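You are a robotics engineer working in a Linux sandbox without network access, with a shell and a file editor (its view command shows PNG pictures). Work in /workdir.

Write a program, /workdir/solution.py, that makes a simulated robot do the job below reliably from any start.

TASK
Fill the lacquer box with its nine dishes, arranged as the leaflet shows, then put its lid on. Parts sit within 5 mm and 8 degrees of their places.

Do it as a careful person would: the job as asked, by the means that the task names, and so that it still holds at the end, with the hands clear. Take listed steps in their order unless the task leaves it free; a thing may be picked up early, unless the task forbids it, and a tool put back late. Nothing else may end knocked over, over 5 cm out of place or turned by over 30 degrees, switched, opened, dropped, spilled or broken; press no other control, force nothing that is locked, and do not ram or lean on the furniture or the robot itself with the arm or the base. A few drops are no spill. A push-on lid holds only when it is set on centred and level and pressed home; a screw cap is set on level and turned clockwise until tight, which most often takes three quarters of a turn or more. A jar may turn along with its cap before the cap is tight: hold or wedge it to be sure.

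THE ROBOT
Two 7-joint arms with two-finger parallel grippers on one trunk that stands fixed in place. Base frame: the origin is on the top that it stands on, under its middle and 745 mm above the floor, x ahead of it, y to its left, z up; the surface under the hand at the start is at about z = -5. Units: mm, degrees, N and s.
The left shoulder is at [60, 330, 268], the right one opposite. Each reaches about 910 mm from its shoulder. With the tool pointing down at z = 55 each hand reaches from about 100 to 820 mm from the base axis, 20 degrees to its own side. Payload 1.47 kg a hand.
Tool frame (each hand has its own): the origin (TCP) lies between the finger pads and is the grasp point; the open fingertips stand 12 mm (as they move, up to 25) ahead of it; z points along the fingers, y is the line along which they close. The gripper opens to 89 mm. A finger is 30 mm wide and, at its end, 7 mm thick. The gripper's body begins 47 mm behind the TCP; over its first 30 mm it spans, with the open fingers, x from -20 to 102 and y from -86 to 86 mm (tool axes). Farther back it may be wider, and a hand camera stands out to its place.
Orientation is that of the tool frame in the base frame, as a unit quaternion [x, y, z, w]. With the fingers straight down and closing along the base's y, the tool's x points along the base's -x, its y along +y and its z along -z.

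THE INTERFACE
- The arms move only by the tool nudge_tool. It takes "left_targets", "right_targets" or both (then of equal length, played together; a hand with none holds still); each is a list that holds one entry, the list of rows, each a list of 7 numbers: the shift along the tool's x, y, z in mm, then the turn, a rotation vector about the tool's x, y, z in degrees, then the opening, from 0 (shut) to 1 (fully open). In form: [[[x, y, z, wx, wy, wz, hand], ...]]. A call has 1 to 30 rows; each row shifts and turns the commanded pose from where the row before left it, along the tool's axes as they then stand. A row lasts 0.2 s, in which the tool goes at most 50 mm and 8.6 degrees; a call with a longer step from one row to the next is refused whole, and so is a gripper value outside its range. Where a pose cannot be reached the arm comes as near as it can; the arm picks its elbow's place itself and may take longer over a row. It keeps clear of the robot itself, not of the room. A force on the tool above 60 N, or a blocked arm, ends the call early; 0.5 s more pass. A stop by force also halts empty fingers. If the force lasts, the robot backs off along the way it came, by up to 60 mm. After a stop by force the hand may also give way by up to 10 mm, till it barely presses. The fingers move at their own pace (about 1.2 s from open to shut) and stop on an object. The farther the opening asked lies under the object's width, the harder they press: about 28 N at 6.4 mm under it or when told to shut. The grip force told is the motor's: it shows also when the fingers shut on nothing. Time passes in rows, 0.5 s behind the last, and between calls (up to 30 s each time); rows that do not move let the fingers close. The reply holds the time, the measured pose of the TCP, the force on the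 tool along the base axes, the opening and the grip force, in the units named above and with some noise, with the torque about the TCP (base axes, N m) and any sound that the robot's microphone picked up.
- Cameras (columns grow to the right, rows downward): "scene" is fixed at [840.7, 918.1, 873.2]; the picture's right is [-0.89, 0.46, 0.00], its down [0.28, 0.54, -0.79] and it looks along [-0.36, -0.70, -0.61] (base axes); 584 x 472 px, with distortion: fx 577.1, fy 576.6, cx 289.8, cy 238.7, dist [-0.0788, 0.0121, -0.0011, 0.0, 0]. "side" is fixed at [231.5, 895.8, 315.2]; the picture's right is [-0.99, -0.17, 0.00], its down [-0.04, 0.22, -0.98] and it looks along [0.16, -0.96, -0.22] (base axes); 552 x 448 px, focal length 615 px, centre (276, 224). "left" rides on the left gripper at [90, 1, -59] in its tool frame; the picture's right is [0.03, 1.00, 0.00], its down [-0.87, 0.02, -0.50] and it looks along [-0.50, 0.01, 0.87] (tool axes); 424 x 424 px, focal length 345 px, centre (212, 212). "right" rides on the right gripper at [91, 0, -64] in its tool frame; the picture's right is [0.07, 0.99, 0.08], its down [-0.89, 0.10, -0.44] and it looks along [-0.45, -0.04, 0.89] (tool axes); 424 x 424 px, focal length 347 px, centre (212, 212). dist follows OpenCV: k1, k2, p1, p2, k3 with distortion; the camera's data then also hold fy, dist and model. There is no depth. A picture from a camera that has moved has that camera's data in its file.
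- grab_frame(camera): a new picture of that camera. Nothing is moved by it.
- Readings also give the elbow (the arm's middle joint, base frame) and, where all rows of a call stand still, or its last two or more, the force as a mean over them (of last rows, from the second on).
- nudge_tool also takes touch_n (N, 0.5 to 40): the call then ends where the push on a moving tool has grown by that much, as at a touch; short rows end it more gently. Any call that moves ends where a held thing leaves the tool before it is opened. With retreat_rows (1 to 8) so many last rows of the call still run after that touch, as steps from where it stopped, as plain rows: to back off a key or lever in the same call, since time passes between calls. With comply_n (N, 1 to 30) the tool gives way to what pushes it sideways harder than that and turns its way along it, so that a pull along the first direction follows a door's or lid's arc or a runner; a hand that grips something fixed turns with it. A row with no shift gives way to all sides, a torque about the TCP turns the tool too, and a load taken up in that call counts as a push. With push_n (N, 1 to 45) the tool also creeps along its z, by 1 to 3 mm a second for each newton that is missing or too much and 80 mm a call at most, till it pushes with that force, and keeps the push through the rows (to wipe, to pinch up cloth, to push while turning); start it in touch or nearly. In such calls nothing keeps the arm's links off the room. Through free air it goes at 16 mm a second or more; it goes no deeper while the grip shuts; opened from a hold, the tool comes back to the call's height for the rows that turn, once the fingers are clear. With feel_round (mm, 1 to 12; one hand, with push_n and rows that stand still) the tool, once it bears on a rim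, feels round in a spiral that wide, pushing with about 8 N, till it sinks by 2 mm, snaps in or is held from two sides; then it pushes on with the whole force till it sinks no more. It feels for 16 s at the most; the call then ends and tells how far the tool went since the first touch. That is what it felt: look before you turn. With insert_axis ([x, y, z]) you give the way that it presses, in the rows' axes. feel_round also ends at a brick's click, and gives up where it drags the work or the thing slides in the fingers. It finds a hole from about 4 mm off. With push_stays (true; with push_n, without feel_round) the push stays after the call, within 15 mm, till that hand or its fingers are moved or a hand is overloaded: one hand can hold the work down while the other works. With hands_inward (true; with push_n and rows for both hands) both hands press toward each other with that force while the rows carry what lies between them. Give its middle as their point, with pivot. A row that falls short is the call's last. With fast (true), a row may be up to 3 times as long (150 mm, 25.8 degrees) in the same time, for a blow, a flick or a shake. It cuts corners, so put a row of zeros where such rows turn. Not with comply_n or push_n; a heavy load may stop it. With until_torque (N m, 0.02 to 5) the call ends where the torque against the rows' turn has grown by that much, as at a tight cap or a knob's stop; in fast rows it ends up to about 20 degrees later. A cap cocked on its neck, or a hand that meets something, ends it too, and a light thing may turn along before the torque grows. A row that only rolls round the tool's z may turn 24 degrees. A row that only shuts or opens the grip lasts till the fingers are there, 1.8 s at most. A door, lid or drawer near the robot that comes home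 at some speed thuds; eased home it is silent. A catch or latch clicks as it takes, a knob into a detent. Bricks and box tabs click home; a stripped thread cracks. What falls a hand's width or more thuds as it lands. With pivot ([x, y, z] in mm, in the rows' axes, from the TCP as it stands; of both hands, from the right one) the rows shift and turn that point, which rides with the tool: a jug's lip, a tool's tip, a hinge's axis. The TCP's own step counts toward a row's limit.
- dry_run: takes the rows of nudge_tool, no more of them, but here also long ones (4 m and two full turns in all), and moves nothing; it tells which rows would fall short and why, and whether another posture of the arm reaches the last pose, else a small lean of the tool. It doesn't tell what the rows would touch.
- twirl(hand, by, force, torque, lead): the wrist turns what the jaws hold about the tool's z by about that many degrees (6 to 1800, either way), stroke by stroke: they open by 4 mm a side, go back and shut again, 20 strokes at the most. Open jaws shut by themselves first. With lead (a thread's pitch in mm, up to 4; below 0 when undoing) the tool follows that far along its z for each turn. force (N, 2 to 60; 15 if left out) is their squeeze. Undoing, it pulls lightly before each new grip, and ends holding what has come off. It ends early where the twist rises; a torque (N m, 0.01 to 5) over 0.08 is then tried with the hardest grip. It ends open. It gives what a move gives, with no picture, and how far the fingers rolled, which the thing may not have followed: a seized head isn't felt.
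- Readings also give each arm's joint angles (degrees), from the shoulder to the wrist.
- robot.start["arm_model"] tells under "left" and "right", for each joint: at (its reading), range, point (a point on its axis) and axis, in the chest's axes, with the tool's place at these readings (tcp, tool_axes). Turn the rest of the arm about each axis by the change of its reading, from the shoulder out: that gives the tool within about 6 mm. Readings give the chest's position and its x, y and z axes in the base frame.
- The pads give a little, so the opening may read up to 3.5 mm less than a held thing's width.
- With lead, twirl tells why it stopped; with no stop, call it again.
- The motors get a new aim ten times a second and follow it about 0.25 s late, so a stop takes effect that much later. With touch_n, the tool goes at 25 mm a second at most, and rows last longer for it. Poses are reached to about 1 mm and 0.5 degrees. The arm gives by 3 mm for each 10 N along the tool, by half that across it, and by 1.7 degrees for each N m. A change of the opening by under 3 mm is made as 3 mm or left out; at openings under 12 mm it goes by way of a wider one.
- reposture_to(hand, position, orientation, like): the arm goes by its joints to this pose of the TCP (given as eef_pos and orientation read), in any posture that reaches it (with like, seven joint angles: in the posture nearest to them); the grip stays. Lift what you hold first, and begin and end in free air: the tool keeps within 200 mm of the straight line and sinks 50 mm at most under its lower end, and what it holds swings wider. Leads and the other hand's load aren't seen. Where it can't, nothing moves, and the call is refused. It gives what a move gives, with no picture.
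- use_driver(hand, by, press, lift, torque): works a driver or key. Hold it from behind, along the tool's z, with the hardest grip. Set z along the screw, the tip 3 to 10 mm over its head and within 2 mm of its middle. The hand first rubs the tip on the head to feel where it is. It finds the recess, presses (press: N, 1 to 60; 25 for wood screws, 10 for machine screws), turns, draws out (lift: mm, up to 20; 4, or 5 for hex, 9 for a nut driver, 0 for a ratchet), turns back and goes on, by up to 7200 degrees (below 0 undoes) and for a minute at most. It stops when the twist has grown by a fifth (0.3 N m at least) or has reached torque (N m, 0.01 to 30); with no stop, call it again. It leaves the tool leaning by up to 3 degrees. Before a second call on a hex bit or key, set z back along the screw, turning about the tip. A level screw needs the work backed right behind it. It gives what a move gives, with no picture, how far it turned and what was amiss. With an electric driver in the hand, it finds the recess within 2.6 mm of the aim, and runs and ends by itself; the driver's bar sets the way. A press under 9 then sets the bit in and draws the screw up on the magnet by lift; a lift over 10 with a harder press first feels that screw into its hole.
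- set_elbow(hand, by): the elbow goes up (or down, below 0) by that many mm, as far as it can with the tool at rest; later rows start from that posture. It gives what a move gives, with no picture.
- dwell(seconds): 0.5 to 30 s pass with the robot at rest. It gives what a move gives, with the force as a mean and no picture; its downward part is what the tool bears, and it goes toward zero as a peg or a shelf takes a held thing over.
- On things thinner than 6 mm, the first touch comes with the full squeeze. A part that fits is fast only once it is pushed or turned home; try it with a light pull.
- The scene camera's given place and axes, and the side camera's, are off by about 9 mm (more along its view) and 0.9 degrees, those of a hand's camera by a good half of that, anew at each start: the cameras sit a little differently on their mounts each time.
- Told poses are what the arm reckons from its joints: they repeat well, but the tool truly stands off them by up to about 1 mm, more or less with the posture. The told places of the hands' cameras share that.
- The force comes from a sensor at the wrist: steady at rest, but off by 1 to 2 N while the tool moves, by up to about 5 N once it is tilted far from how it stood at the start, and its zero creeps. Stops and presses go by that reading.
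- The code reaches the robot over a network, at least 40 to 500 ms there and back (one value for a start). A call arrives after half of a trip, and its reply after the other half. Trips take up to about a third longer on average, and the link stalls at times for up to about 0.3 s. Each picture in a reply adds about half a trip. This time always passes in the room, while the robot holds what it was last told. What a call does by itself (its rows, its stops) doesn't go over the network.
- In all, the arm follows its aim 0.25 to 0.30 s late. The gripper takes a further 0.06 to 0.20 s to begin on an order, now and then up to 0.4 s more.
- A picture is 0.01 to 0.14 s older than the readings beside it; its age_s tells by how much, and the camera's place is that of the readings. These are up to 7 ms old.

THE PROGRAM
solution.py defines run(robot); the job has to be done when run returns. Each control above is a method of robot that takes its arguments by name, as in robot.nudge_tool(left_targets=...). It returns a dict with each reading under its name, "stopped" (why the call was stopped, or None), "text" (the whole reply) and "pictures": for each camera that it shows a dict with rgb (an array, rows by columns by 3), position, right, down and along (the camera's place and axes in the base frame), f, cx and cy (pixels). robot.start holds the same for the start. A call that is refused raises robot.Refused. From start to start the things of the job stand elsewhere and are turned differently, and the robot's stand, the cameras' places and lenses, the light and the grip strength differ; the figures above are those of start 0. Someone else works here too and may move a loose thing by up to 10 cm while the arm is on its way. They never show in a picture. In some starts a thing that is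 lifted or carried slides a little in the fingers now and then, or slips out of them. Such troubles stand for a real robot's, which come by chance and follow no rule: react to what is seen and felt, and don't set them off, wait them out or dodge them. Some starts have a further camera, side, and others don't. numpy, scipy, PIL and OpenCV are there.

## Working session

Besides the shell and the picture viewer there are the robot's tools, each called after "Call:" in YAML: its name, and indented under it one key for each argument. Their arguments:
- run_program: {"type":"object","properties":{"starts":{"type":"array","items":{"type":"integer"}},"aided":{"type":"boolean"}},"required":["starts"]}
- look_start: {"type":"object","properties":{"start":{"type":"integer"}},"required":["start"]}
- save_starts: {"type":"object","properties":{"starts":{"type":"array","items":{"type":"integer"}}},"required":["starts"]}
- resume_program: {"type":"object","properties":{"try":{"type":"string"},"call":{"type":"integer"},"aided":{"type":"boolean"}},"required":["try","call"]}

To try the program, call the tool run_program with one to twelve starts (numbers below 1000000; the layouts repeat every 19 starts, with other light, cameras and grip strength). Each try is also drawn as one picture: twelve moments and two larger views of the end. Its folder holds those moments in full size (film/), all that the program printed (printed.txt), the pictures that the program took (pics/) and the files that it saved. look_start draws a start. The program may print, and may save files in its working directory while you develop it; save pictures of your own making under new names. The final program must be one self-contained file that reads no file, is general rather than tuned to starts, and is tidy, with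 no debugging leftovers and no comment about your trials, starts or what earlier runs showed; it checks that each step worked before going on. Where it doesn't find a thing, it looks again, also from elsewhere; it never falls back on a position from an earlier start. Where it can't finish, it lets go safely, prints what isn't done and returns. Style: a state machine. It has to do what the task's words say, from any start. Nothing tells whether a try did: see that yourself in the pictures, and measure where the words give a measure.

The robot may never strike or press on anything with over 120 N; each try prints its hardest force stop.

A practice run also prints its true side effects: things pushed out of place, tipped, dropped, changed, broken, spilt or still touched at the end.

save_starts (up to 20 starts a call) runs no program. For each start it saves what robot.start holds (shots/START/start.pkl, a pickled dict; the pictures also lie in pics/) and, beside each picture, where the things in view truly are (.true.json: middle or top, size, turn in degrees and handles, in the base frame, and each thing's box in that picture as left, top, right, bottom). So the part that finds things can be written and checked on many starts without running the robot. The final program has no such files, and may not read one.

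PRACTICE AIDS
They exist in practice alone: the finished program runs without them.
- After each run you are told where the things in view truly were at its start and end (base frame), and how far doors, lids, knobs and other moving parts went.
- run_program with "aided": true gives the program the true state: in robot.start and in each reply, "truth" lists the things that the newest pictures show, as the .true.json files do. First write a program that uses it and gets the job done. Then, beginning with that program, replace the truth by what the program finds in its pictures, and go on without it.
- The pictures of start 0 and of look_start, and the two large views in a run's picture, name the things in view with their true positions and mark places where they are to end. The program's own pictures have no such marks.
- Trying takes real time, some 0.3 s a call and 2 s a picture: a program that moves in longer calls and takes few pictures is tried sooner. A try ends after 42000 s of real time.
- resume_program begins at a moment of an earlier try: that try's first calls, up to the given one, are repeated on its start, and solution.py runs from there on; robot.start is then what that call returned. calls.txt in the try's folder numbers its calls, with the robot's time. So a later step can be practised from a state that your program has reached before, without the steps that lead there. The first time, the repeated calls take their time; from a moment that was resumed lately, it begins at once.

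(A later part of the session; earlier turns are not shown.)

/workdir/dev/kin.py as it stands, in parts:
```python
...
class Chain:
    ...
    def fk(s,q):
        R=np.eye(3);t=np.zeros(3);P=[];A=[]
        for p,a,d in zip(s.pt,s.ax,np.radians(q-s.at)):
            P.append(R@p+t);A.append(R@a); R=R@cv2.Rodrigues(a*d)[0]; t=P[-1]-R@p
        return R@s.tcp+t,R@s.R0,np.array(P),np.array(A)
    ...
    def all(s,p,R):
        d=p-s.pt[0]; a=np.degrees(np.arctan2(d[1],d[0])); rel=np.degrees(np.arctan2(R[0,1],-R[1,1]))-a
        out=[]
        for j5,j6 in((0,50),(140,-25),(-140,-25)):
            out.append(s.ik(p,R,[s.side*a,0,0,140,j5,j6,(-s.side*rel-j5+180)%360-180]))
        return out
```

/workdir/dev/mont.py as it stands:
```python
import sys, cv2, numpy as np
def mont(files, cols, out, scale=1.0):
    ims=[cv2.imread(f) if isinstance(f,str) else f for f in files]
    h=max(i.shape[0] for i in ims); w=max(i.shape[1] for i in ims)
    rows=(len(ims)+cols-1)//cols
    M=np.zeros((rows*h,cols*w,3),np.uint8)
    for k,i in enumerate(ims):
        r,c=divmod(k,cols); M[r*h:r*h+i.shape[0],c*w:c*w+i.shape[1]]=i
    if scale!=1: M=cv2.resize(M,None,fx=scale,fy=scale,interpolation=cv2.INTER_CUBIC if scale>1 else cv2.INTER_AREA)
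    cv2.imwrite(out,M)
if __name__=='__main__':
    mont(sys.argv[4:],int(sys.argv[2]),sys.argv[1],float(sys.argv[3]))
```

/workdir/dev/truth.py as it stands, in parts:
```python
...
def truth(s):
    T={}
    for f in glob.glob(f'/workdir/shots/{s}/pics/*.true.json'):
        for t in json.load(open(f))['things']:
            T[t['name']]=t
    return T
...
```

View /workdir/view/a.png

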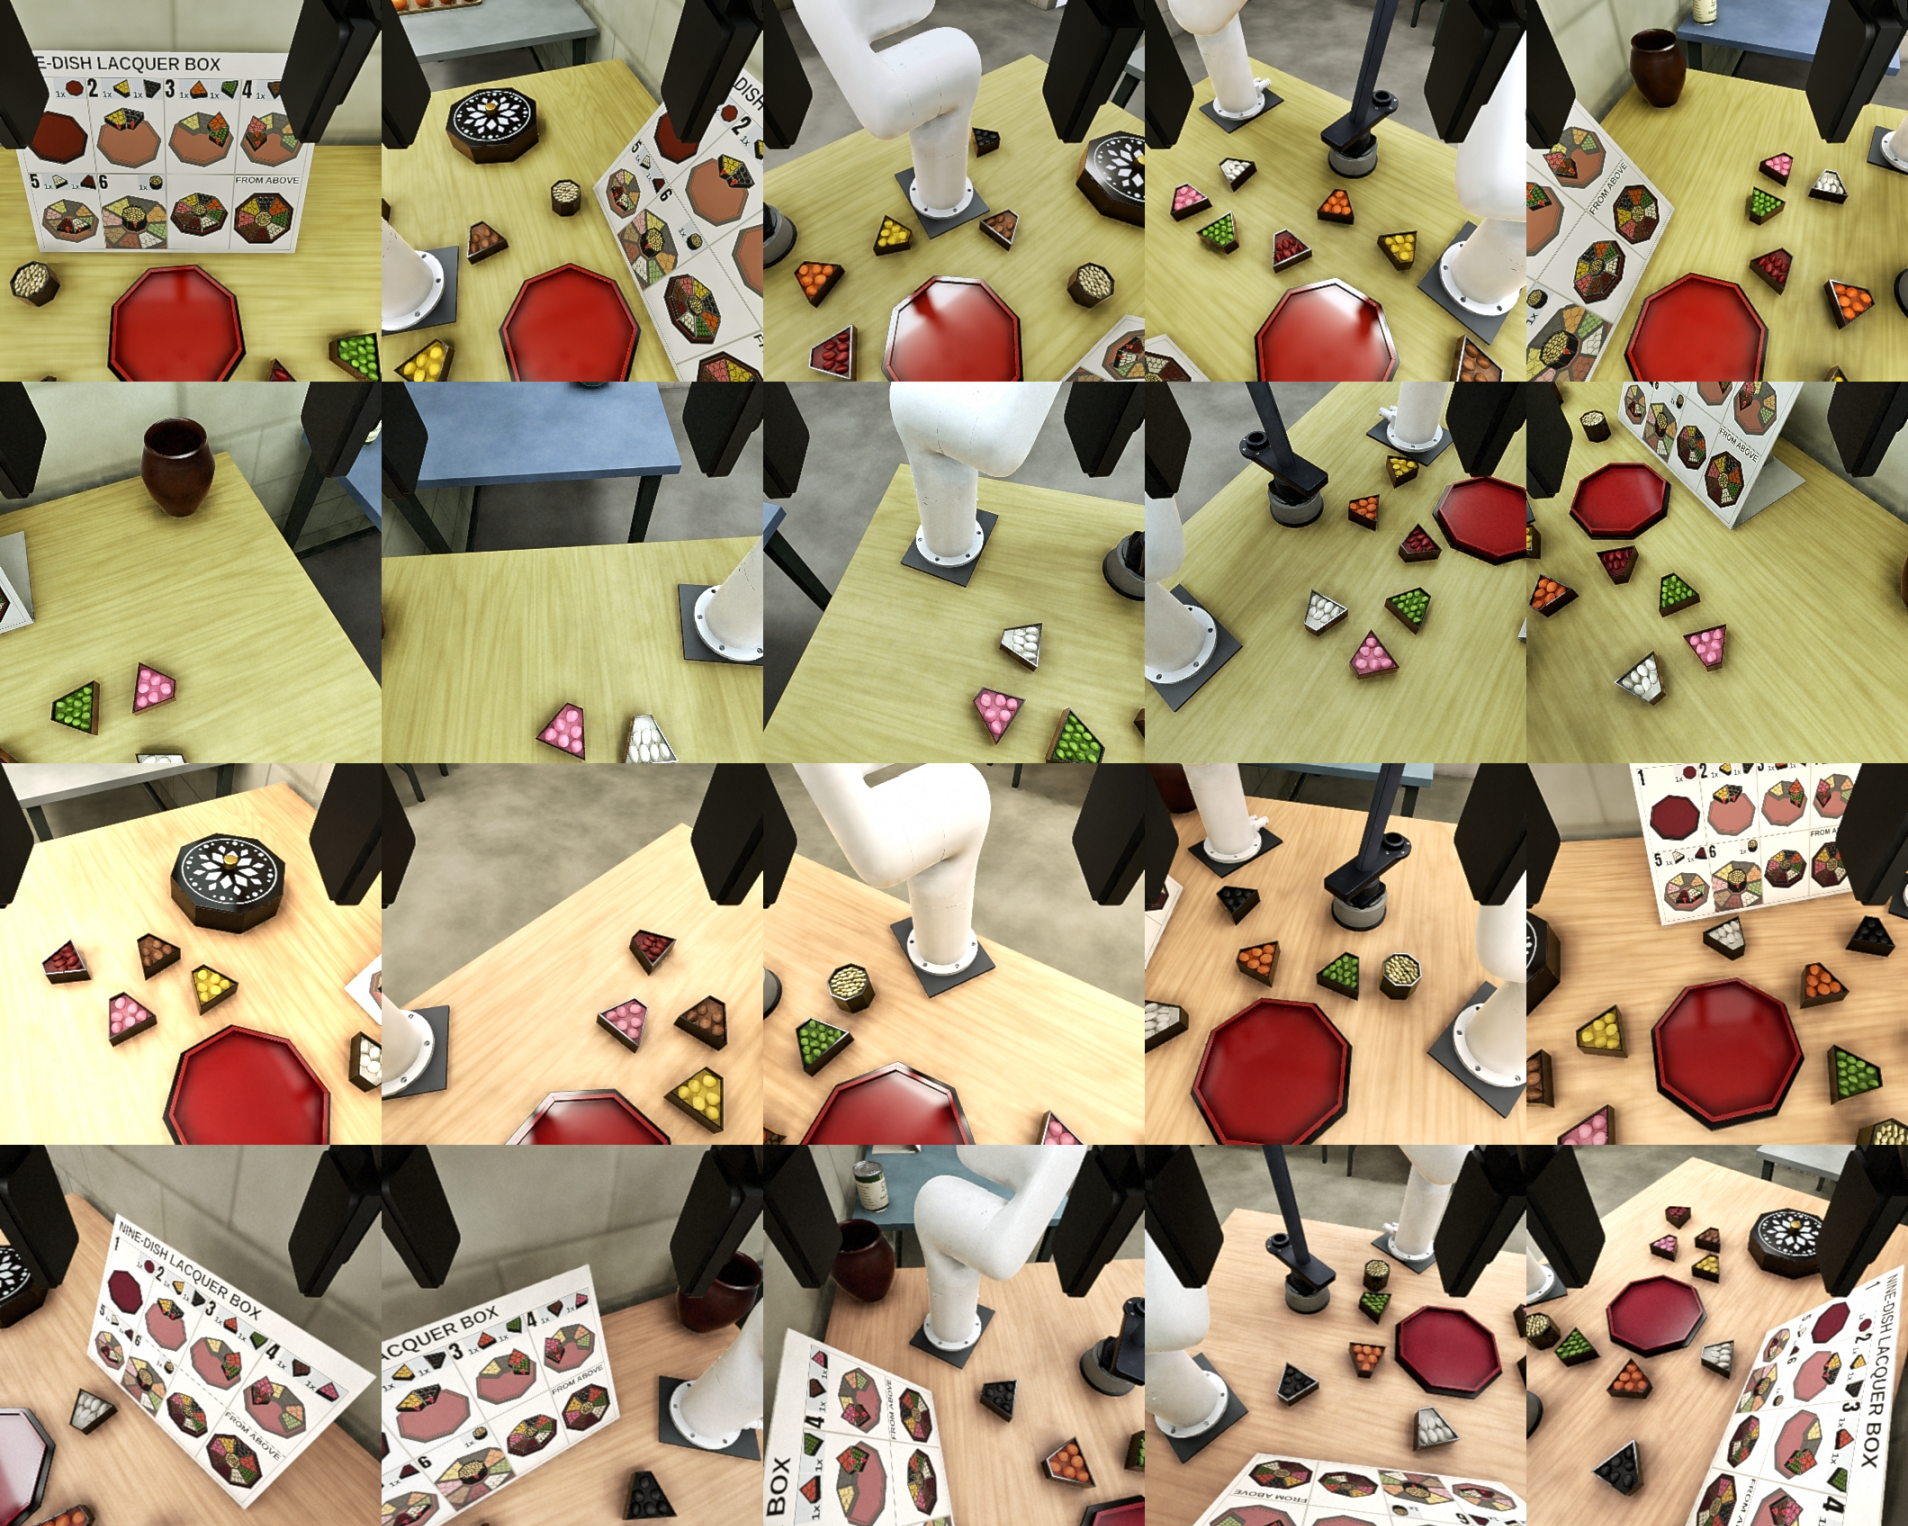

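```bash
cd /workdir; cat > dev/t.py <<'E'
import pickle,cv2,numpy as np
from scipy.spatial.transform import Rotation as Rot
S=pickle.load(open('runs/004_start0/shots.pkl','rb'))
d=np.array([1.23,3.92,7.12,-.11,-.08,-.09])
def proj(s,P):
    R=np.array([s['right'],s['down'],s['along']])
    Q=((P-s['position'])@R.T-d[:3])@Rot.from_rotvec(d[3:6],degrees=True).as_matrix()
    return (Q[...,:2]/Q[...,2:]*s['f']+211.5).astype(np.float32)
k=.9635; R=Rot.from_euler('z',-16.15,degrees=True).as_matrix(); o=np.array([545.77,302.06,-4.69])
ims=[]
for i in (20,21,22):
    X,Y=np.meshgrid(np.arange(-110,110,.25),np.arange(-110,110,.25))
    im=cv2.remap(S[i]['rgb'],proj(S[i],np.stack([X,Y,X*0+57],-1)*k@R.T+o),None,cv2.INTER_CUBIC); ims.append(im[...,::-1])
    m=(im[...,2]>135).astype(np.uint8); n,L,st,c=cv2.connectedComponentsWithStats(m)
    rows=[]
    for j in range(1,n):
        if 150<st[j,4]<8000:
            P=np.c_[X[L==j],Y[L==j]]; cc=P.mean(0); u=cc/np.hypot(*cc); a=(P-cc)@u; b=(P-cc)@[-u[1],u[0]]
            rows.append((np.hypot(*cc),np.degrees(np.arctan2(cc[1],cc[0]))%45,a.std()*6**.5,b.std()*6**.5,np.mean(a**3)/a.std()**3))
    rows=np.array(rows)
    for lo,hi in((25,42),(42,65),(65,80)):
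        r=rows[(rows[:,0]>lo)&(rows[:,0]<hi)&(rows[:,2]>4)]; r[:,1]=(r[:,1]+10)%45-10; print(i,len(r),np.median(r,0).round(2))
    rr=np.hypot(X,Y); print([(r,int(np.median(im[...,2][abs(rr-r)<.15]))) for r in np.arange(83,88.1,.5).tolist()])
s=S[24]; v=s['position']-o; v[2]=0; v/=np.linalg.norm(v); u=np.array([-v[1],v[0],0])
A,Z=np.meshgrid(np.arange(-30,30,.1),np.arange(108,20,-.1)); im=cv2.remap(s['rgb'],proj(s,o+k*(A[...,None]*u+Z[...,None]*[0,0,1])),None,cv2.INTER_CUBIC)[...,::-1]
im=(255*(im/255.)**.5).astype(np.uint8)
for z in range(50,90,5): cv2.line(im,(150,(108-z)*10),(200,(108-z)*10),(0,0,255)); cv2.putText(im,str(z),(110,(108-z)*10+5),0,.5,(0,0,255))
cv2.imwrite('view/a.png',cv2.resize(np.hstack([ims[1],im]),None,fx=.7,fy=.7,interpolation=cv2.INTER_AREA))
E
python3 dev/t.py
```

```text
20 8 [ 3.608e+01  1.000e-02  1.789e+01  1.056e+01 -1.100e-01]
20 6 [56.6  22.73 11.67  6.57 -0.16]
20 6 [76.13  0.17  5.52  5.41 -0.  ]
[(83.0, 66), (83.5, 65), (84.0, 61), (84.5, 50), (85.0, 65), (85.5, 187), (86.0, 254), (86.5, 252), (87.0, 249), (87.5, 187), (88.0, 103)]
21 8 [36.06  0.06 17.96 10.51 -0.11]
21 7 [56.73 22.56 11.67  6.56 -0.16]
21 7 [7.604e+01 7.000e-02 5.490e+00 5.430e+00 0.000e+00]
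[(83.0, 71), (83.5, 71), (84.0, 71), (84.5, 64), (85.0, 55), (85.5, 114), (86.0, 230), (86.5, 255), (87.0, 238), (87.5, 124), (88.0, 54)]
22 2 [ 3.692e+01  8.500e-01  1.695e+01  1.069e+01 -2.000e-02]
22 4 [57.19 22.9  11.74  6.59 -0.15]
22 6 [ 7.636e+01  4.000e-02  5.520e+00  5.460e+00 -0.000e+00]
[(83.0, 36), (83.5, 35), (84.0, 35), (84.5, 27), (85.0, 35), (85.5, 99), (86.0, 208), (86.5, 244), (87.0, 234), (87.5, 202), (88.0, 126)]
```

View /workdir/view/a.png

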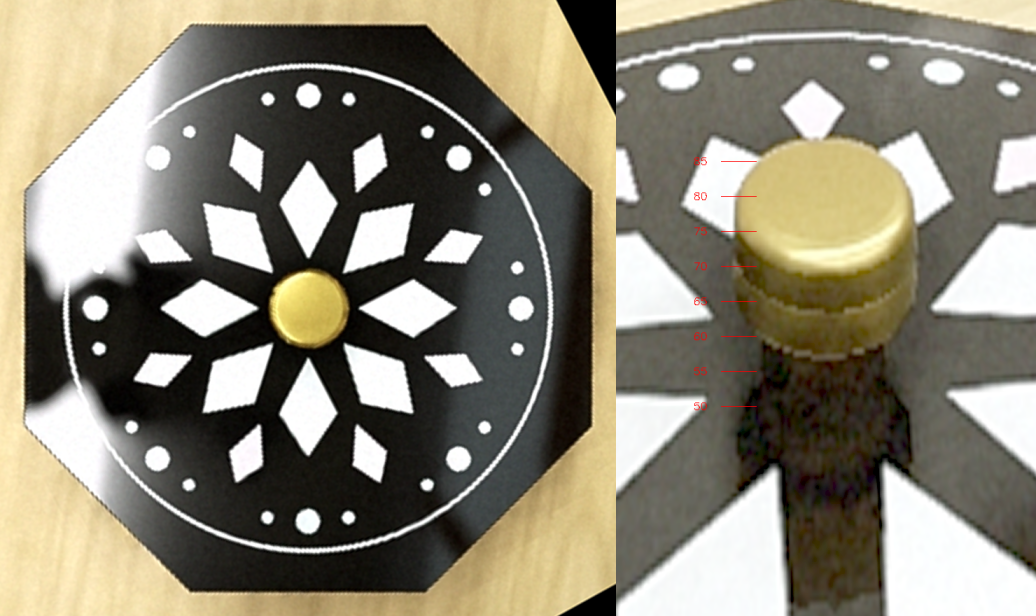

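```bash
cd /workdir; mkdir -p src; cat > src/00_head.py <<'E'
"""Fill the lacquer box with its nine dishes as the leaflet shows, then put the lid on.

The hand cameras survey the table, read the leaflet and calibrate themselves on the box. Each part
is then located, gripped, measured in the hand, lowered into its place by touch and checked.
Units are mm, degrees and N; poses are 4x4 matrices in the robot's base frame.
"""
import itertools
from enum import Enum, auto

import cv2
import numpy as np
from scipy.ndimage import maximum_filter1d
from scipy.optimize import least_squares, linear_sum_assignment
from scipy.spatial import ConvexHull
from scipy.spatial.transform import Rotation

# The set at nominal size; the actual size is measured. Octagons are given from middle to flat.
BOX_FOOT, BOX_FOOT_HEIGHT, BOX_FLOOR = 104.0, 7.0, 7.5
RIM_OUTER, RIM_INNER, RIM_HEIGHT = 96.0, 91.0, 21.0
DISH_LENGTH, DISH_WIDTH, DISH_HEIGHT, WALL = 58.4, 72.5, 32.0, 2.1
CUP_RADIUS, CUP_HEIGHT = 29.0, 47.0
LID_RADIUS, LID_HEIGHT, KNOB_RADIUS, KNOB_TOP = 101.5, 57.0, 13.0, 81.0
E
cat > src/10_geometry.py <<'E'
# ---------------------------------------------------------------- geometry

UP = np.array([0.0, 0.0, 1.0])


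def wrap(angle, period=360.0):
    return (angle + period / 2) % period - period / 2


def direction(angle):
    angle = np.radians(angle)
    return np.stack([np.cos(angle), np.sin(angle), np.zeros_like(angle)], -1)


def bearing(vector):
    return np.degrees(np.arctan2(vector[1], vector[0]))


def unit(vectors):
    return vectors / (np.linalg.norm(vectors, axis=-1, keepdims=True) + 1e-12)


def apart(a, b):
    """Horizontal distance between two points."""
    return float(np.hypot(a[0] - b[0], a[1] - b[1]))


def motion(step):
    """The pose for a shift (first three numbers) and a rotation vector (last three)."""
    pose = np.eye(4)
    pose[:3, :3] = cv2.Rodrigues(np.radians(np.asarray(step[3:6], float)))[0]
    pose[:3, 3] = step[:3]
    return pose


def frame(position=(0, 0, 0), yaw=0.0):
    return motion([*position, 0, 0, yaw])


def difference(a, b):
    """The shift and turn, in the axes of pose a, that lead to pose b."""
    step = np.linalg.inv(a) @ b
    return np.r_[step[:3, 3], Rotation.from_matrix(step[:3, :3]).as_rotvec(degrees=True)]


def transform(pose, points):
    return np.asarray(points) @ pose[:3, :3].T + pose[:3, 3]


def raised(pose, height):
    return frame(UP * height) @ pose


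def yaw_of(pose):
    return bearing(pose[:3, 0])


def tilt_of(pose):
    return np.degrees(np.arccos(np.clip(pose[2, 2], -1, 1)))


def polygon(radius, sides=8):
    return direction((np.arange(sides) + 0.5) * 360 / sides) * radius / np.cos(np.pi / sides)


def wedge(inset=0.0):
    """A dish's outline, its wide side toward +x."""
    x = DISH_LENGTH / 2 - inset
    wide = DISH_WIDTH / 2 - inset * (np.tan(np.pi / 8) + 1 / np.cos(np.pi / 8))
    narrow = wide - 2 * x * np.tan(np.pi / 8)
    return np.array([[x, -wide, 0], [x, wide, 0], [-x, narrow, 0], [-x, -narrow, 0]])


def prism(outline, top, bottom=0.0):
    return np.vstack([outline + UP * bottom, outline + UP * top])


def block(x, y, z):
    return np.array(list(itertools.product(x, y, z)), float)


def padded(corners, margin):
    """The corners of a convex solid that is grown by a margin."""
    return (corners[:, None] + margin * np.vstack([np.eye(3), -np.eye(3)])).reshape(-1, 3)


def hidden_by(corners, points, eye, margin):
    """Which points a convex solid, grown by a margin, hides from the eye."""
    planes = ConvexHull(corners).equations
    start = points @ planes[:, :3].T + planes[:, 3] - margin
    slope = (eye - points) @ planes[:, :3].T + 1e-9
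    cut = -start / slope
    return np.where(slope < 0, cut, 0).max(1) < np.where(slope > 0, cut, 1).min(1)


# ---------------------------------------------------------------- models of the things

class Shape:
    """An upright prism as points on its edges, each with its direction and its two faces."""

    def __init__(self, outline, height, period, spacing):
        self.outline, self.height, self.period, self.spacing = outline, height, period, spacing
        self.foot = outline
        self.solids = [prism(outline, height)]
        self.edges = np.zeros((0, 4, 3))
        self.add_loop(outline, height, UP, 1)

    @property
    def radius(self):
        return np.linalg.norm(self.foot, axis=1).max()

    def add_edge(self, a, b, face, other_face):
        count = max(2, round(np.linalg.norm(b - a) / self.spacing))
        rows = [[a + (b - a) * (i + 0.7) / (count + 0.4), unit(b - a), face, other_face]
                for i in range(count)]
        self.edges = np.vstack([self.edges, rows])

    def add_loop(self, outline, z, face, wall):
        """A level loop of edges; wall is 1 for an outer wall, -1 for an inner one, 0 for inlay."""
        for a, b in zip(outline, np.roll(outline, -1, 0)):
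            side = wall * np.cross(unit(b - a), UP) if wall else face
            self.add_edge(a + UP * z, b + UP * z, face, side)

    def add_walls(self):
        self.add_loop(self.outline, 0, -UP, 1)
        normals = np.cross(unit(np.roll(self.outline, -1, 0) - self.outline), UP)
        for corner, face, other_face in zip(self.outline, normals, np.roll(normals, 1, 0)):
            self.add_edge(corner, corner + UP * self.height, face, other_face)


def vessel_shape(outline, inner, filling, height, period):
    shape = Shape(outline, height, period, 4.5)
    shape.add_loop(inner, height, UP, -1)
    shape.add_walls()
    grid = block(np.arange(-36, 37, 2), np.arange(-36, 37, 2), [height - 3])
    planes = ConvexHull(filling[:, :2]).equations
    shape.filling = grid[(grid[:, :2] @ planes[:, :2].T + planes[:, 2] < 0).all(1)]
    return shape


def box_shape():
    shape = Shape(polygon(RIM_OUTER), RIM_HEIGHT, 45, 7.0)
    shape.foot = polygon(BOX_FOOT)
    shape.add_loop(polygon(RIM_INNER), RIM_HEIGHT, UP, -1)
    shape.add_loop(shape.foot, BOX_FOOT_HEIGHT, UP, 1)
    shape.add_loop(shape.foot, 0, -UP, 1)
    return shape


def lid_shape():
    shape = Shape(polygon(LID_RADIUS), LID_HEIGHT, 45, 7.0)
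    shape.add_walls()
    shape.solids.append(prism(polygon(KNOB_RADIUS + 1), KNOB_TOP, LID_HEIGHT))
    petals = ((0, 17.7, 37.3, 53.2, 10.4), (22.5, 44.5, 58.0, 67.6, 6.4))
    for (turn, near, middle, far, width), i in itertools.product(petals, range(8)):
        kite = [[near, 0, 0], [middle, -width, 0], [far, 0, 0], [middle, width, 0]]
        shape.add_loop(transform(frame(yaw=turn + 45 * i), kite), LID_HEIGHT, UP, 0)
    return shape


DISH = vessel_shape(wedge(), wedge(WALL), wedge(9), DISH_HEIGHT, 360)
CUP = vessel_shape(polygon(CUP_RADIUS), polygon(CUP_RADIUS - WALL), polygon(20), CUP_HEIGHT, 45)
BOX, LID = box_shape(), lid_shape()


class Thing:
    """A part of the set. Its pose is that of the middle of its underside."""

    def __init__(self, shape, pose, size, name=""):
        self.shape, self.pose, self.size, self.name = shape, pose, size, name
        self.quality = 0.0
        self.colour = None

    @property
    def position(self):
        return self.pose[:3, 3]

    def points(self, nominal):
        return transform(self.pose, np.asarray(nominal) * self.size)

    def solids(self):
        return [self.points(corners) for corners in self.shape.solids]

    def at(self, pose):
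        return Thing(self.shape, pose, self.size, self.name)


class Leaflet:
    """The standing card. Its pose is that of the middle of its lower edge, x facing the back."""

    ASPECT, LEAN, DEPTH = 0.73, np.radians(30), 0.46

    def __init__(self, pose, width):
        self.pose, self.width = pose, width

    def points(self, across, up):
        """Places on the page, in page widths: right of the middle and up from the lower edge."""
        across, up = np.broadcast_arrays(across, up)
        local = np.stack([up * np.sin(self.LEAN), -across, up * np.cos(self.LEAN)], -1)
        return transform(self.pose, local * self.width)

    def solids(self):
        page = self.points([-0.5, 0.5, -0.5, 0.5], [0, 0, self.ASPECT, self.ASPECT])
        strut = transform(self.pose, block([self.DEPTH], [-0.5, 0.5], [0]) * self.width)
        return [np.vstack([page, strut])]
E
cat > src/20_vision.py <<'E'
# ---------------------------------------------------------------- pictures

class Mount:
    """How a camera truly sits against its told place, and how well that is known."""

    def __init__(self):
        self.error = np.eye(4)
        self.doubt = 7.0


class View:
    """A picture, its camera, and the parts of the robot that stood in the way."""

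    def __init__(self, picture, mount, robot_solids):
        self.rgb = np.asarray(picture["rgb"], np.float32)
        self.mount, self.robot_solids = mount, robot_solids
        self.told = frame(picture["position"])
        axes = np.column_stack([picture["right"], picture["down"], picture["along"]])
        self.told[:3, :3] = Rotation.from_matrix(axes).as_matrix()
        self.focal = np.array([picture["f"], picture.get("fy", picture["f"])])
        self.centre = np.array([picture["cx"], picture["cy"]]) - 0.5
        self.distortion = picture.get("dist")

    @property
    def pose(self):
        return self.told @ self.mount.error

    @property
    def eye(self):
        return self.pose[:3, 3]

    def project(self, points):
        local = transform(np.linalg.inv(self.pose), points)
        flat = local[..., :2] / np.maximum(local[..., 2:], 1.0)
        if self.distortion is not None:
            k1, k2, p1, p2, k3 = self.distortion
            r2 = np.minimum((flat ** 2).sum(-1, keepdims=True), 1.5)
            skew = np.array([p2, p1])
            radial = 1 + r2 * (k1 + r2 * (k2 + r2 * k3)) + 2 * (flat @ skew)[..., None]
            flat = flat * radial + r2 * skew
        return flat * self.focal + self.centre

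    def frames(self, pixels, border=3):
        return ((pixels > border) & (pixels < np.array(self.rgb.shape[1::-1]) - 1 - border)).all(-1)

    def sees(self, points, solids=()):
        seen = self.frames(self.project(points))
        for group, margin in ((self.robot_solids, self.mount.doubt), (solids, 0.7)):
            for corners in group:
                if seen.any():
                    seen[seen] = ~hidden_by(corners, points[seen], self.eye, margin)
        return seen

    def open_area(self, solids=()):
        """A mask of the pixels that show neither the robot nor one of the solids."""
        mask = np.ones(self.rgb.shape[:2], np.float32)
        for corners in [*self.robot_solids, *solids]:
            corners = padded(corners, self.mount.doubt)
            corners = corners[(corners - self.eye) @ self.pose[:3, 2] > 10]
            if len(corners) > 2:
                cv2.fillConvexPoly(mask, cv2.convexHull(self.project(corners).astype(np.int32)), 0)
        return mask

    def colours(self, points):
        return sample(self.rgb, self.project(points)[None])[0]


def sample(image, pixels, method=cv2.INTER_LINEAR, border=cv2.BORDER_REPLICATE):
    pixels = np.clip(pixels, -9, 4000).astype(np.float32)
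    return cv2.remap(image, pixels, None, method, borderMode=border)


# ---------------------------------------------------------------- exact poses from edges

class Trace:
    """The edges that one view shows across each visible edge point of a thing."""

    STEP = 0.5

    def __init__(self, view, thing, solids, reach):
        self.view = view
        edges = thing.shape.edges
        points = thing.points(edges[:, 0])
        along, face, other_face = (edges[:, i] @ thing.pose[:3, :3].T for i in (1, 2, 3))
        sight = unit(view.eye - points)
        facing = np.stack([(face * sight).sum(1), (other_face * sight).sum(1)])
        upright = np.abs(edges[:, 1, 2]) > 0.5
        keep = (facing.max(0) > 0.15) & ~(upright & (facing.min(0) > 0)) & view.sees(points, solids)
        for corners in thing.solids():
            keep &= ~hidden_by(corners, points, view.eye, -0.2)
        self.count = int(keep.sum())
        if not self.count:
            return
        self.nominal, points = edges[keep, 0], points[keep]
        self.pixels = view.project(points)
        slopes = np.stack([view.project(points + axis) - self.pixels for axis in np.eye(3)], -1)
        tangents = unit(np.einsum("nij,nj->ni", slopes, along[keep]))
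        normals = tangents[:, ::-1] * [1, -1]
        pull = np.einsum("ni,nij->nj", normals, slopes)
        outward = np.where((pull * (face + other_face)[keep]).sum(1) < 0, -1, 1)[:, None]
        self.normals, pull = normals * outward, (pull * outward) @ thing.pose[:3, :3]
        lever = (self.nominal - UP * thing.shape.height) * thing.size
        self.jacobian = np.hstack([pull, np.radians(np.cross(lever, pull))])
        outer = (edges[:, 0] * edges[:, 3]).sum(1) > 0
        window = min(np.ceil((np.abs(self.jacobian) @ reach).max()), 80) + 4
        self.scan(tangents, window, ((facing.min(0) < 0) & outer)[keep])

    def scan(self, tangents, window, silhouette):
        """Find the peaks of the colour gradient along each normal, and how distinct they are."""
        steps = np.arange(-window - 2 * self.STEP, window + 2.5 * self.STEP, self.STEP)
        line = self.pixels[:, None] + self.normals[:, None] * steps[:, None]
        profile = np.mean([sample(self.view.rgb, line + tangents[:, None] * shift, cv2.INTER_CUBIC)
                           for shift in (-2.6, -1.3, 0, 1.3, 2.6)], 0)
        rise = profile[:, 2:] - profile[:, :-2]
        slope = np.sqrt((rise ** 2).mean(2))
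        before, here, after = slope[:, :-2], slope[:, 1:-1], slope[:, 2:]
        peak = (here > before) & (here >= after) & (here > 0.4 * maximum_filter1d(here, 9))
        strength = here ** 2 / (here ** 2 + (0.1 * profile[:, 2:-2].mean(2) + 4) ** 2)
        strength[silhouette[:, None] & (rise[:, 1:-1].sum(2) < 0)] *= 0.6
        self.strength = strength * peak * self.view.frames(line[:, 2:-2], 1)
        vertex = (after - before) / np.maximum(4 * here - 2 * before - 2 * after, 1e-6)
        self.offsets = steps[2:-2] + self.STEP * np.clip(vertex, -0.5, 0.5)

    def score(self, steps, spacing):
        """How much edge each of many pose changes meets, forgiving the spacing between them."""
        blur = np.median(np.linalg.norm(self.jacobian * spacing, axis=1)) / self.STEP
        spread = sum(maximum_filter1d(self.strength, 2 * int(extra + share * blur) + 1)
                     for extra, share in ((1, 0.2), (1.5, 0.4), (2, 0.6)))
        last = spread.shape[1] - 1
        index = np.clip(steps @ self.jacobian.T / self.STEP + last / 2 + 0.5, 0, last).astype(int)
        return spread[np.arange(self.count), index].sum(1)

    def match(self, step, tolerance):
        """For each point, the offset and weight of the best edge near where a step puts it."""
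        miss = self.offsets - (self.jacobian @ step)[:, None]
        weights = self.strength * np.exp(-0.5 * (miss / tolerance) ** 2)
        best = np.arange(self.count), weights.argmax(1)
        return self.offsets[best], weights[best]


def traces_of(thing, views, solids=(), reach=np.zeros(6)):
    traces = [Trace(view, thing, solids, reach) for view in views]
    return [trace for trace in traces if trace.count >= 12]


def search_step(traces, reach):
    """The pose change within reach that meets most edges, by a coarse-to-fine beam search."""
    effect = np.sqrt((np.vstack([trace.jacobian for trace in traces]) ** 2).mean(0)) + 1e-6
    pixels = 1.0
    while np.prod(2 * np.round(reach * effect / pixels) + 1) > 6000:
        pixels *= 1.2
    counts = np.round(reach * effect / pixels).astype(int)
    spacing = 2 * reach / (2 * counts + 1)
    steps = np.array(list(itertools.product(*(range(-n, n + 1) for n in counts)))) * spacing
    while True:
        ranking = np.argsort(-sum(trace.score(steps, spacing) for trace in traces))
        coarse = spacing * effect > 1.0
        if not coarse.any():
            return steps[ranking[0]]
        spacing = np.where(coarse, spacing / 2, spacing)
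        around = np.array(list(itertools.product(*((-0.5, 0.5) if c else (0,) for c in coarse))))
        steps = (steps[ranking[:80], None] + around * spacing).reshape(-1, 6)


def fit(thing, views, reach, solids=()):
    """A copy of the thing, moved to where its edges lie in the views.

    reach gives how far it may be off in each shift and turn of its own axes (0: not at all).
    The copy's quality is the share of its visible edges that were found.
    """
    thing, reach = thing.at(thing.pose), np.asarray(reach, float)
    pivot = frame(UP * thing.shape.height * thing.size)
    free = reach > 0
    for searched in (reach, np.minimum(reach, 1.5), 0 * reach):
        traces = traces_of(thing, views, solids, searched)
        if not traces:
            return thing
        step = search_step(traces, searched)
        jacobian = np.vstack([trace.jacobian[:, free] for trace in traces])
        for tolerance in (1.2, 0.9, 0.7, 0.7):
            offsets, weights = np.hstack([trace.match(step, tolerance) for trace in traces])
            normal = jacobian.T * weights @ jacobian + np.diag(4 / reach[free] ** 2)
            step[free] = np.linalg.solve(normal, jacobian.T @ (weights * offsets))
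        thing.pose = thing.pose @ pivot @ motion(step) @ np.linalg.inv(pivot)
    thing.quality = float(np.hstack([trace.match(step, 1.2)[1] for trace in traces]).mean())
    return thing


def calibrate(box, sightings):
    """Correct a hand camera's mount, and the box's pose and size, from fits in several views."""
    views = [view for view, _ in sightings]
    mount, origin, size = views[0].mount, box.pose, box.size
    traces = [trace for view, seen in sightings for trace in traces_of(seen, [view])]
    spread = np.array([5, 5, 7, 0.6, 0.6, 0.6, 50, 50, 50, 20, 20])

    def residuals(values, matches):
        mount.error = motion(values[:6])
        box.pose, box.size = origin @ frame(values[6:9], values[9]), size + values[10] / 100
        misses = [np.sqrt(weights) * (((trace.view.project(box.points(trace.nominal)) - trace.pixels)
                                       * trace.normals).sum(1) - offsets)
                  for trace, offsets, weights in matches]
        return np.concatenate([*misses, values / spread])

    values = np.zeros(len(spread))
    for tolerance in (0.8, 1.2, 0.9):
        matches = [(trace, *trace.match(np.zeros(6), tolerance)) for trace in traces]
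        values = least_squares(residuals, values, args=(matches,), loss="soft_l1", f_scale=0.7).x
        residuals(values, matches)
        traces = traces_of(box, views)
    mount.doubt = 2.0
    return min((trace.match(np.zeros(6), 1.2)[1].mean() for trace in traces), default=0.0)


# ---------------------------------------------------------------- finding things

class Chart:
    """A grid over a part of the table on which the evidence of several views is added up."""

    def __init__(self, low, high, cell):
        self.cell = cell
        x, y = (np.arange(a, b, cell) for a, b in zip(low, high))
        self.grid = np.stack(np.meshgrid(x, y, [0.0], indexing="ij"), -1)[:, :, 0]

    def warp(self, view, image, mask, z):
        """An image and its mask as they lie on the level plane at height z."""
        pixels = view.project(self.grid + UP * z)
        return sample(image, pixels), sample(mask, pixels, cv2.INTER_NEAREST, cv2.BORDER_CONSTANT)

    def gather(self, layers, offsets):
        """For each cell, the sum of each layer's value at its offset from that cell."""
        total = np.zeros(self.grid.shape[:2], np.float32)
        rows, columns = total.shape
        for layer, (i, j) in zip(layers, np.round(offsets[:, :2] / self.cell).astype(int)):
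            if abs(i) < rows and abs(j) < columns:
                total[max(-i, 0):rows - max(i, 0), max(-j, 0):columns - max(j, 0)] += \
                    layer[max(i, 0):rows + min(i, 0), max(j, 0):columns + min(j, 0)]
        return total


def outline_layers(chart, views, solids, levels, blur, bins):
    """Charts of dark-to-bright edges by their direction, and of how well each cell was seen.

    A standing thing's outline is its foot on the side toward the camera and its top elsewhere.
    """
    edges = np.zeros((bins, *chart.grid.shape[:2]), np.float32)
    cover = np.zeros(chart.grid.shape[:2], np.float32)
    rows, columns = np.indices(cover.shape)
    for view in views:
        mask, sight = view.open_area(solids), view.eye - chart.grid
        pixels = chart.cell * view.focal[0] / (view.eye[2] - levels[0])
        image = np.log(cv2.GaussianBlur(view.rgb[..., 1], (0, 0), 0.35 * pixels) + 40)
        for z, side in zip(levels, (1, -1)):
            flat, seen = chart.warp(view, image, mask, z)
            seen = cv2.erode(seen, None)
            dx, dy = cv2.Scharr(flat, -1, 0, 1) / 16, cv2.Scharr(flat, -1, 1, 0) / 16
            power = dx * dx + dy * dy
            facing = side * (dx * sight[..., 0] + dy * sight[..., 1]) > 0
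            index = np.round(np.arctan2(dy, dx) * bins / (2 * np.pi)).astype(int) % bins
            edges[index, rows, columns] += seen * facing * power / (power + 0.06)
            cover += seen / 2
    edges = sum(weight * np.roll(edges, shift, 0)
                for shift, weight in zip(range(-2, 3), (0.4, 0.9, 1, 0.9, 0.4)))
    return [cv2.GaussianBlur(layer, (0, 0), blur / chart.cell) for layer in edges], cover


def find_outlines(shape, sizes, views, solids, chart, level, blur, count):
    """The likeliest places of a shape that stands upright at a level, best first."""
    bins = 48
    levels = level, level + shape.height * np.mean(sizes)
    edges, cover = outline_layers(chart, views, solids, levels, blur, bins)
    loop = Shape((shape.outline + shape.foot) / 2, 0, shape.period, shape.radius / 7).edges
    best = np.zeros((3, *cover.shape), np.float32)
    for size, yaw in itertools.product(sizes, np.arange(0, shape.period, 360 / bins)):
        offsets = transform(frame(yaw=yaw), loop[:, 0] * size)
        index = np.round((bearing(loop[:, 3].T) + yaw) * bins / 360).astype(int) % bins
        score = chart.gather([edges[i] for i in index], offsets)
        score /= chart.gather([cover] * len(index), offsets) + 0.3 * len(index)
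        better = score > best[0]
        best[0][better], best[1][better], best[2][better] = score[better], size, yaw
    found = []
    while len(found) < count and best[0].max() > 0.15:
        cell = np.unravel_index(best[0].argmax(), cover.shape)
        score, size, yaw = map(float, best[:, cell[0], cell[1]])
        found.append(Thing(shape, frame(chart.grid[cell] + UP * level, yaw), size))
        found[-1].quality = score
        best[0][np.linalg.norm(chart.grid - chart.grid[cell], axis=2) < 0.6 * shape.radius] = 0
    return found


def find_leaflet(views, chart, level):
    """The leaflet, by its two rows of four dark drawings on bright paper, and their contrast."""
    columns, rows = np.array([-0.36, -0.12, 0.12, 0.36]), (0.15, 0.45)
    dark = np.array([(u + du, v + dv) for u in columns for v in rows
                     for du, dv in ((-0.06, 0), (0.06, 0), (0, -0.05), (0, 0.05))])
    bright = np.array([(u, v) for u in (-0.48, 0.48) for v in (0.05, 0.25, 0.35, 0.55, 0.7)]
                      + [(u, 0.35) for u in (-0.36, -0.24, -0.12, 0, 0.12, 0.24, 0.36)]
                      + [(u, 0.02) for u in (-0.36, -0.27, 0.03, 0.12, 0.24, 0.36)]
                      + [(u, 0.53) for u in (-0.24, 0, 0.24)]
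                      + [(0.06, 0.29), (0.18, 0.29), (0.3, 0.7), (0.4, 0.7), (-0.39, 0.6)])
    images = [cv2.GaussianBlur(view.rgb.min(2), (0, 0), 2.5) for view in views]
    images = [np.minimum(image / np.percentile(view.rgb[..., 1], 90), 1)
              for image, view in zip(images, views)]
    masks = [view.open_area() for view in views]
    layers = {}

    def layer(height):
        key = round(height / 12)
        if key not in layers:
            pairs = [chart.warp(*seen, level + 12 * key) for seen in zip(views, images, masks)]
            layers[key] = ((sum(flat * mask for flat, mask in pairs) + 0.1)
                           / (sum(mask for _, mask in pairs) + 0.2))
        return layers[key]

    def brightness(model, spots):
        offsets = model.points(*spots.T)
        return chart.gather([layer(z) for z in offsets[:, 2]], offsets) / len(spots)

    best, leaflet = -1.0, None
    for width, yaw in itertools.product(range(370, 480, 15), range(-90, 91, 3)):
        model = Leaflet(frame(yaw=yaw), width)
        score = brightness(model, bright) - brightness(model, dark)
        cell = np.unravel_index(score.argmax(), score.shape)
        if score[cell] > best:
            best, leaflet = score[cell], Leaflet(frame(chart.grid[cell] + UP * level, yaw), width)
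    return leaflet, float(best)
E
cat > src/30_arm.py <<'E'
# ---------------------------------------------------------------- the arms

def fingertip(gap):
    """How far the fingertips stand ahead of the TCP at an opening."""
    return float(np.interp(gap, [0, 22, 40, 56, 71, 80, 89], [24.8, 25.3, 24.4, 22.2, 18.7, 15.8, 12.2]))


def finger_solids(tool, gap):
    tip, inner = fingertip(gap), gap / 2
    pieces = (block([-15.5, 15.5], [inner, inner + 7], [tip - 39, tip]),
              block([-10, 10], [inner, inner + 13], [tip - 39, tip - 8]),
              block([-15, 15], [inner - 8, inner + 24], [tip - 60, tip - 36]))
    return [transform(tool, piece * [1, side, 1]) for piece in pieces for side in (1, -1)]
E
cat > dev/off.py <<'E'
"""offline helpers: load the src parts and saved shots"""
import sys,glob,pickle,os,time
sys.path.insert(0,'/workdir/dev')
for f in sorted(glob.glob('/workdir/src/*.py')): exec(compile(open(f).read(),f,'exec'))
from truth import truth
from mont import mont
np.set_printoptions(precision=2,suppress=True,linewidth=170)
def shape_of(n): return DISH if 'dish' in n else CUP if 'cup' in n else BOX if 'base' in n else LID if 'lid' in n else None
def true_things(T):
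    if isinstance(T,list): T={t['name']:t for t in T}
    k=np.mean([T[n]['size'][0]/d for n,d in(('lacquer box base',208),('lacquer box lid',203)) if n in T])
    out={}
    for n,t in T.items():
        s=shape_of(n)
        if s: out[n]=Thing(s,frame([*t['centre'][:2],t['foot_top_z'][0]],t['yaw']),k,n)
    return out
def draw(view,things,scale=2,solids=(),flip=True,gamma=.75):
    im=cv2.resize((255*(view.rgb[...,::-1]/255)**gamma).astype(np.uint8),None,fx=scale,fy=scale,interpolation=cv2.INTER_CUBIC)
    for t in things:
        for tr in traces_of(t,[view],solids):
            w=tr.match(np.zeros(6),1.2)[1]
            for q,ww in zip(tr.pixels,w): cv2.circle(im,tuple((((q+.5)*scale-.5)*16).astype(int)),18,(0,255,0) if ww>.4 else (255,80,255),-1,cv2.LINE_AA,4)
    return im[::-1,::-1].copy() if flip else im
def old_survey(n):
    import kin
    S=pickle.load(open(f'/workdir/runs/008_start{n}/shots.pkl','rb')); st=pickle.load(open(f'/workdir/shots/{n}/start.pkl','rb'))
    M={c:Mount() for c in('left','right')}; V=[]
    for s in S:
        if s['cam']=='scene': continue
        h=s['cam']; r=s['reading']; T=frame(r[h+'_eef_pos']); T[:3,:3]=Rotation.from_quat(r[h+'_orientation']).as_matrix()
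        sol=finger_solids(T,r[h+'_finger_gap'])
        for g in M:
            P=kin.Chain(st['arm_model'][g],np.array(st['chest position'])).fk(np.array(r[g+'_joint angles']))[2]
            sol.append(prism(polygon(60)+P[0]*[1,1,0],200)); sol.append(prism(polygon(105)+P[0]*[1,1,0],330,200))
        V.append(View(s,M[h],sol))
    return V
E
cat > dev/t.py <<'E'
from off import *
for n in (1,2,3,5,7,8,11,14,15,16,17,18):
    V=old_survey(n); T=truth(n); TT=true_things(T)
    t0=time.time(); L,c=find_leaflet(V,Chart((-100,-800),(1000,800),8),-5); t1=time.time()
    t=T['lacquer box leaflet']; yaw=t['yaw']+90; p=np.array(t['centre'])-direction(yaw)*t['size'][1]/2
    print(n,'leaf',round(c,2),((L.pose[:3,3]-p)@frame(yaw=yaw)[:3,:3])[:2],round(yaw_of(L.pose)-yaw),L.width-t['size'][0],round(t1-t0,1),end=' | ')
    F=find_outlines(BOX,(.92,.96,1,1.04,1.08),V,L.solids(),Chart((-50,-650),(800,650),4),-5,4,3); b=TT['lacquer box base']
    print('box',[(round(f.quality,2),round(apart(f.position,b.position))) for f in F],round(wrap(yaw_of(F[0].pose)-yaw_of(b.pose),45),1),round(F[0].size-b.size,3),round(time.time()-t1,1))
    t1=time.time(); l=TT['lacquer box lid']
    F=find_outlines(LID,[b.size],V,L.solids()+b.solids(),Chart((-150,-850),(950,850),4),b.position[2],4,3)
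    print('   lid',[(round(f.quality,2),round(apart(f.position,l.position))) for f in F],round(time.time()-t1,1))
    for sh,cnt in((DISH,12),(CUP,3)):
        t1=time.time();F=find_outlines(sh,[b.size],V,L.solids()+b.solids()+l.solids(),Chart((-150,-750),(800,750),2.5),b.position[2],2.5,cnt)
        o=[]
        for f in F:
            m=min(TT.values(),key=lambda t:apart(t.position,f.position)); d=apart(m.position,f.position)
            o.append(f'{f.quality:.2f}:{m.name[:6]},{d:.0f},{wrap(yaw_of(f.pose)-yaw_of(m.pose),sh.period):.0f}' if d<45 else f'{f.quality:.2f}:X{f.position[:2].astype(int)}')
        print('   ',' '.join(o),round(time.time()-t1,1))
E
cd dev; python3 t.py
```

```text
1 leaf 0.42 [ 4.9  -2.47] 1 -15.0 1.0 | box [(0.41, 4), (0.25, 510), (0.21, 533)] 1.0 0.0 0.3
   lid [(0.24, 21), (0.21, 493), (0.21, 1027)] 0.4
    0.51:X[477  30] 0.44:X[447 -10] 0.44:X[477  87] 0.44:X[770 555] 0.41:X[747 572] 0.37:X[495  52] 0.37:jujube,21,-2 0.36:X[102 327] 0.36:walnut,15,-3 0.35:X[337  12] 0.33:X[392 -25] 0.32:X[470 115] 1.0
    0.36:X[465  12] 0.31:X[480  70] 0.29:X[422 -12] 0.6
2 leaf 0.49 [ 1.67 -4.69] 2 -19.0 0.9 | box [(0.33, 5), (0.2, 642)] 3.0 -0.046 0.2
   lid [(0.36, 10), (0.2, 1054)] 0.3
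    0.37:X[  65 -285] 0.34:X[267 612] 0.32:X[  35 -282] 0.30:X[ 120 -330] 0.29:jujube,5,-2 0.28:X[220 600] 0.28:X[292 625] 0.27:X[  92 -290] 0.25:ginkgo,4,-0 0.25:X[   5 -282] 0.25:berry ,5,1 0.24:dried ,6,-3 1.1
    0.26:X[660 660] 0.25:X[  47 -287] 0.24:X[247 597] 0.6
3 leaf 0.47 [0.09 5.74] 0 -5.0 0.9 | box [(0.44, 3), (0.28, 450), (0.16, 578)] 1.0 -0.006 0.3
   lid [(0.4, 2), (0.17, 438), (0.15, 961)] 0.3
    0.33:X[285  10] 0.31:berry ,4,-1 0.31:black ,6,1 0.27:X[ 115 -330] 0.26:X[  75 -285] 0.26:X[365 -97] 0.26:walnut,9,-2 0.25:X[325 745] 0.25:X[290 747] 0.25:X[ 665 -635] 0.25:jujube,3,-2 0.25:X[115 330] 1.0
    0.24:X[ 107 -297] 0.21:pine n,7,-2 0.20:X[112 295] 0.6
5 leaf 0.34 [-7.36 -6.62] 1 -16.0 0.9 | box [(0.46, 11), (0.27, 443), (0.19, 505)] -2.0 -0.064 0.3
   lid [(0.41, 8), (0.23, 1082), (0.2, 826)] 0.4
    0.46:X[  50 -292] 0.43:X[ 417 -160] 0.39:X[382 -95] 0.38:black ,11,4 0.34:walnut,6,3 0.34:X[  80 -290] 0.34:X[ 392 -145] 0.33:jujube,13,2 0.32:X[407 -50] 0.30:X[  22 -285] 0.30:dried ,8,-4 0.28:X[  70 -625] 1.1
    0.29:X[  70 -290] 0.27:pine n,7,-2 0.27:X[  50 -290] 0.8
7 leaf 0.54 [5.95 2.55] 2 0.0 0.9 | box [(0.44, 4), (0.24, 405), (0.22, 416)] -2.5 -0.033 0.3
   lid [(0.4, 4), (0.24, 587), (0.24, 393)] 0.3
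    0.49:X[ -2 717] 0.48:X[ 52 690] 0.48:X[ 22 705] 0.47:X[-30 732] 0.43:X[ 107 -320] 0.42:X[112 327] 0.40:black ,4,2 0.40:X[350 140] 0.38:X[ 75 672] 0.38:X[120 295] 0.37:X[-57 740] 0.37:rice p,6,0 1.1
    0.39:X[112 295] 0.32:X[ 110 -295] 0.30:pine n,6,4 0.6
8 leaf 0.5 [ 1.65 -1.54] 2 -10.0 0.9 | box [(0.3, 431), (0.3, 6), (0.16, 791)] 18.0 0.124 0.3
   lid [(0.36, 1), (0.18, 1166), (0.16, 750)] 0.3
    0.39:X[  47 -285] 0.28:X[  75 -292] 0.28:jujube,4,2 0.27:X[237 700] 0.25:X[282 -87] 0.25:X[115 332] 0.25:X[ 622 -692] 0.24:X[  12 -287] 0.24:ginkgo,3,0 0.23:X[ 42 587] 0.23:X[ 80 605] 0.23:black ,13,-4 1.1
    0.21:X[  57 -290] 0.18:X[112 285] 0.18:X[ 110 -295] 0.6
11 leaf 0.36 [10.3  -6.43] 3 -2.0 0.9 | box [(0.35, 7), (0.27, 506), (0.17, 389)] -3.5 -0.029 0.3
   lid [(0.27, 13), (0.23, 469), (0.17, 963)] 0.3
    0.36:walnut,4,0 0.36:ginkgo,4,-4 0.35:X[ 107 -325] 0.34:X[575 420] 0.32:X[550 402] 0.29:X[ 75 292] 0.29:X[492 270] 0.28:X[290 -42] 0.27:X[ 117 -352] 0.27:X[482 297] 0.27:X[ 337 -187] 0.27:X[ 112 -287] 1.0
    0.29:X[ 110 -295] 0.28:pine n,7,-1 0.26:X[ 110 -330] 0.6
14 leaf 0.38 [ 6.14 -3.17] 1 14.0 0.9 | box [(0.42, 4), (0.26, 536), (0.19, 474)] -3.0 -0.014 0.3
   lid [(0.38, 4), (0.23, 985), (0.16, 1224)] 0.3
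    0.36:X[  57 -282] 0.36:jujube,4,-4 0.32:black ,0,-0 0.31:X[107 322] 0.31:X[  95 -290] 0.31:walnut,6,-0 0.30:X[ 80 285] 0.30:X[290  60] 0.29:berry ,3,-0 0.29:X[110 287] 0.28:pine p,4,2 0.28:X[ 20 287] 1.0
    0.30:X[105 295] 0.27:X[ 110 -292] 0.23:X[  90 -292] 0.6
15 leaf 0.49 [5.68 0.17] -1 -6.0 0.9 | box [(0.33, 7), (0.31, 406), (0.22, 569)] -0.5 -0.094 0.3
   lid [(0.38, 8), (0.2, 879), (0.19, 413)] 0.3
    0.39:X[  55 -282] 0.39:X[ 67 280] 0.37:X[307  37] 0.35:jujube,10,-0 0.32:X[ 40 287] 0.30:X[  82 -290] 0.30:X[ 95 285] 0.30:X[  27 -287] 0.30:black ,10,1 0.29:walnut,10,0 0.27:X[280  32] 0.26:X[405 115] 1.1
    0.29:X[ 62 285] 0.25:X[  67 -290] 0.23:X[  45 -290] 0.6
16 leaf 0.36 [  4.28 -11.72] 1 -29.0 0.9 | box [(0.4, 416), (0.34, 8), (0.21, 511)] 14.5 0.113 0.3
   lid [(0.42, 2), (0.23, 455), (0.22, 969)] 0.3
    0.59:X[  55 -290] 0.48:black ,1,-0 0.36:X[115 332] 0.35:X[  85 -290] 0.34:X[ 110 -705] 0.33:X[717 672] 0.32:X[ 120 -660] 0.31:X[ 57 282] 0.31:X[  27 -282] 0.29:X[ 580 -685] 0.29:walnut,5,-2 0.28:X[122 360] 1.1
    0.32:X[  67 -290] 0.28:pine n,3,5 0.26:X[  47 -290] 0.6
17 leaf 0.39 [ 6.41 -0.49] 2 -11.0 0.9 | box [(0.56, 3), (0.32, 438), (0.27, 503)] 3.5 -0.03 0.3
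   lid [(0.44, 7), (0.26, 589)] 0.3
    0.55:X[112 332] 0.44:X[105 305] 0.38:X[105 360] 0.34:jujube,5,4 0.31:X[ 55 295] 0.30:X[410 145] 0.29:X[ 115 -325] 0.28:X[ 82 287] 0.28:X[  5 295] 0.28:dried ,3,1 0.28:black ,3,4 0.28:pine p,5,-1 1.0
    0.42:pine n,9,-2 0.36:X[107 295] 0.34:X[107 335] 0.6
18 leaf 0.45 [ 5.93 -3.53] 2 7.0 1.0 | box [(0.59, 2), (0.37, 506), (0.21, 457)] -2.0 0.004 0.3
   lid [(0.35, 3), (0.23, 843), (0.17, 435)] 0.4
    0.50:dried ,3,0 0.48:jujube,1,-4 0.45:X[ 115 -325] 0.39:pine p,2,-2 0.37:ginkgo,3,-2 0.36:X[ 115 -295] 0.35:rice p,3,-0 0.34:black ,4,-3 0.34:X[117 325] 0.32:X[ 115 -355] 0.30:X[  75 -282] 0.29:X[  20 -290] 1.1
    0.34:X[ 110 -292] 0.29:X[ 110 -322] 0.27:pine n,3,-2 0.6
```

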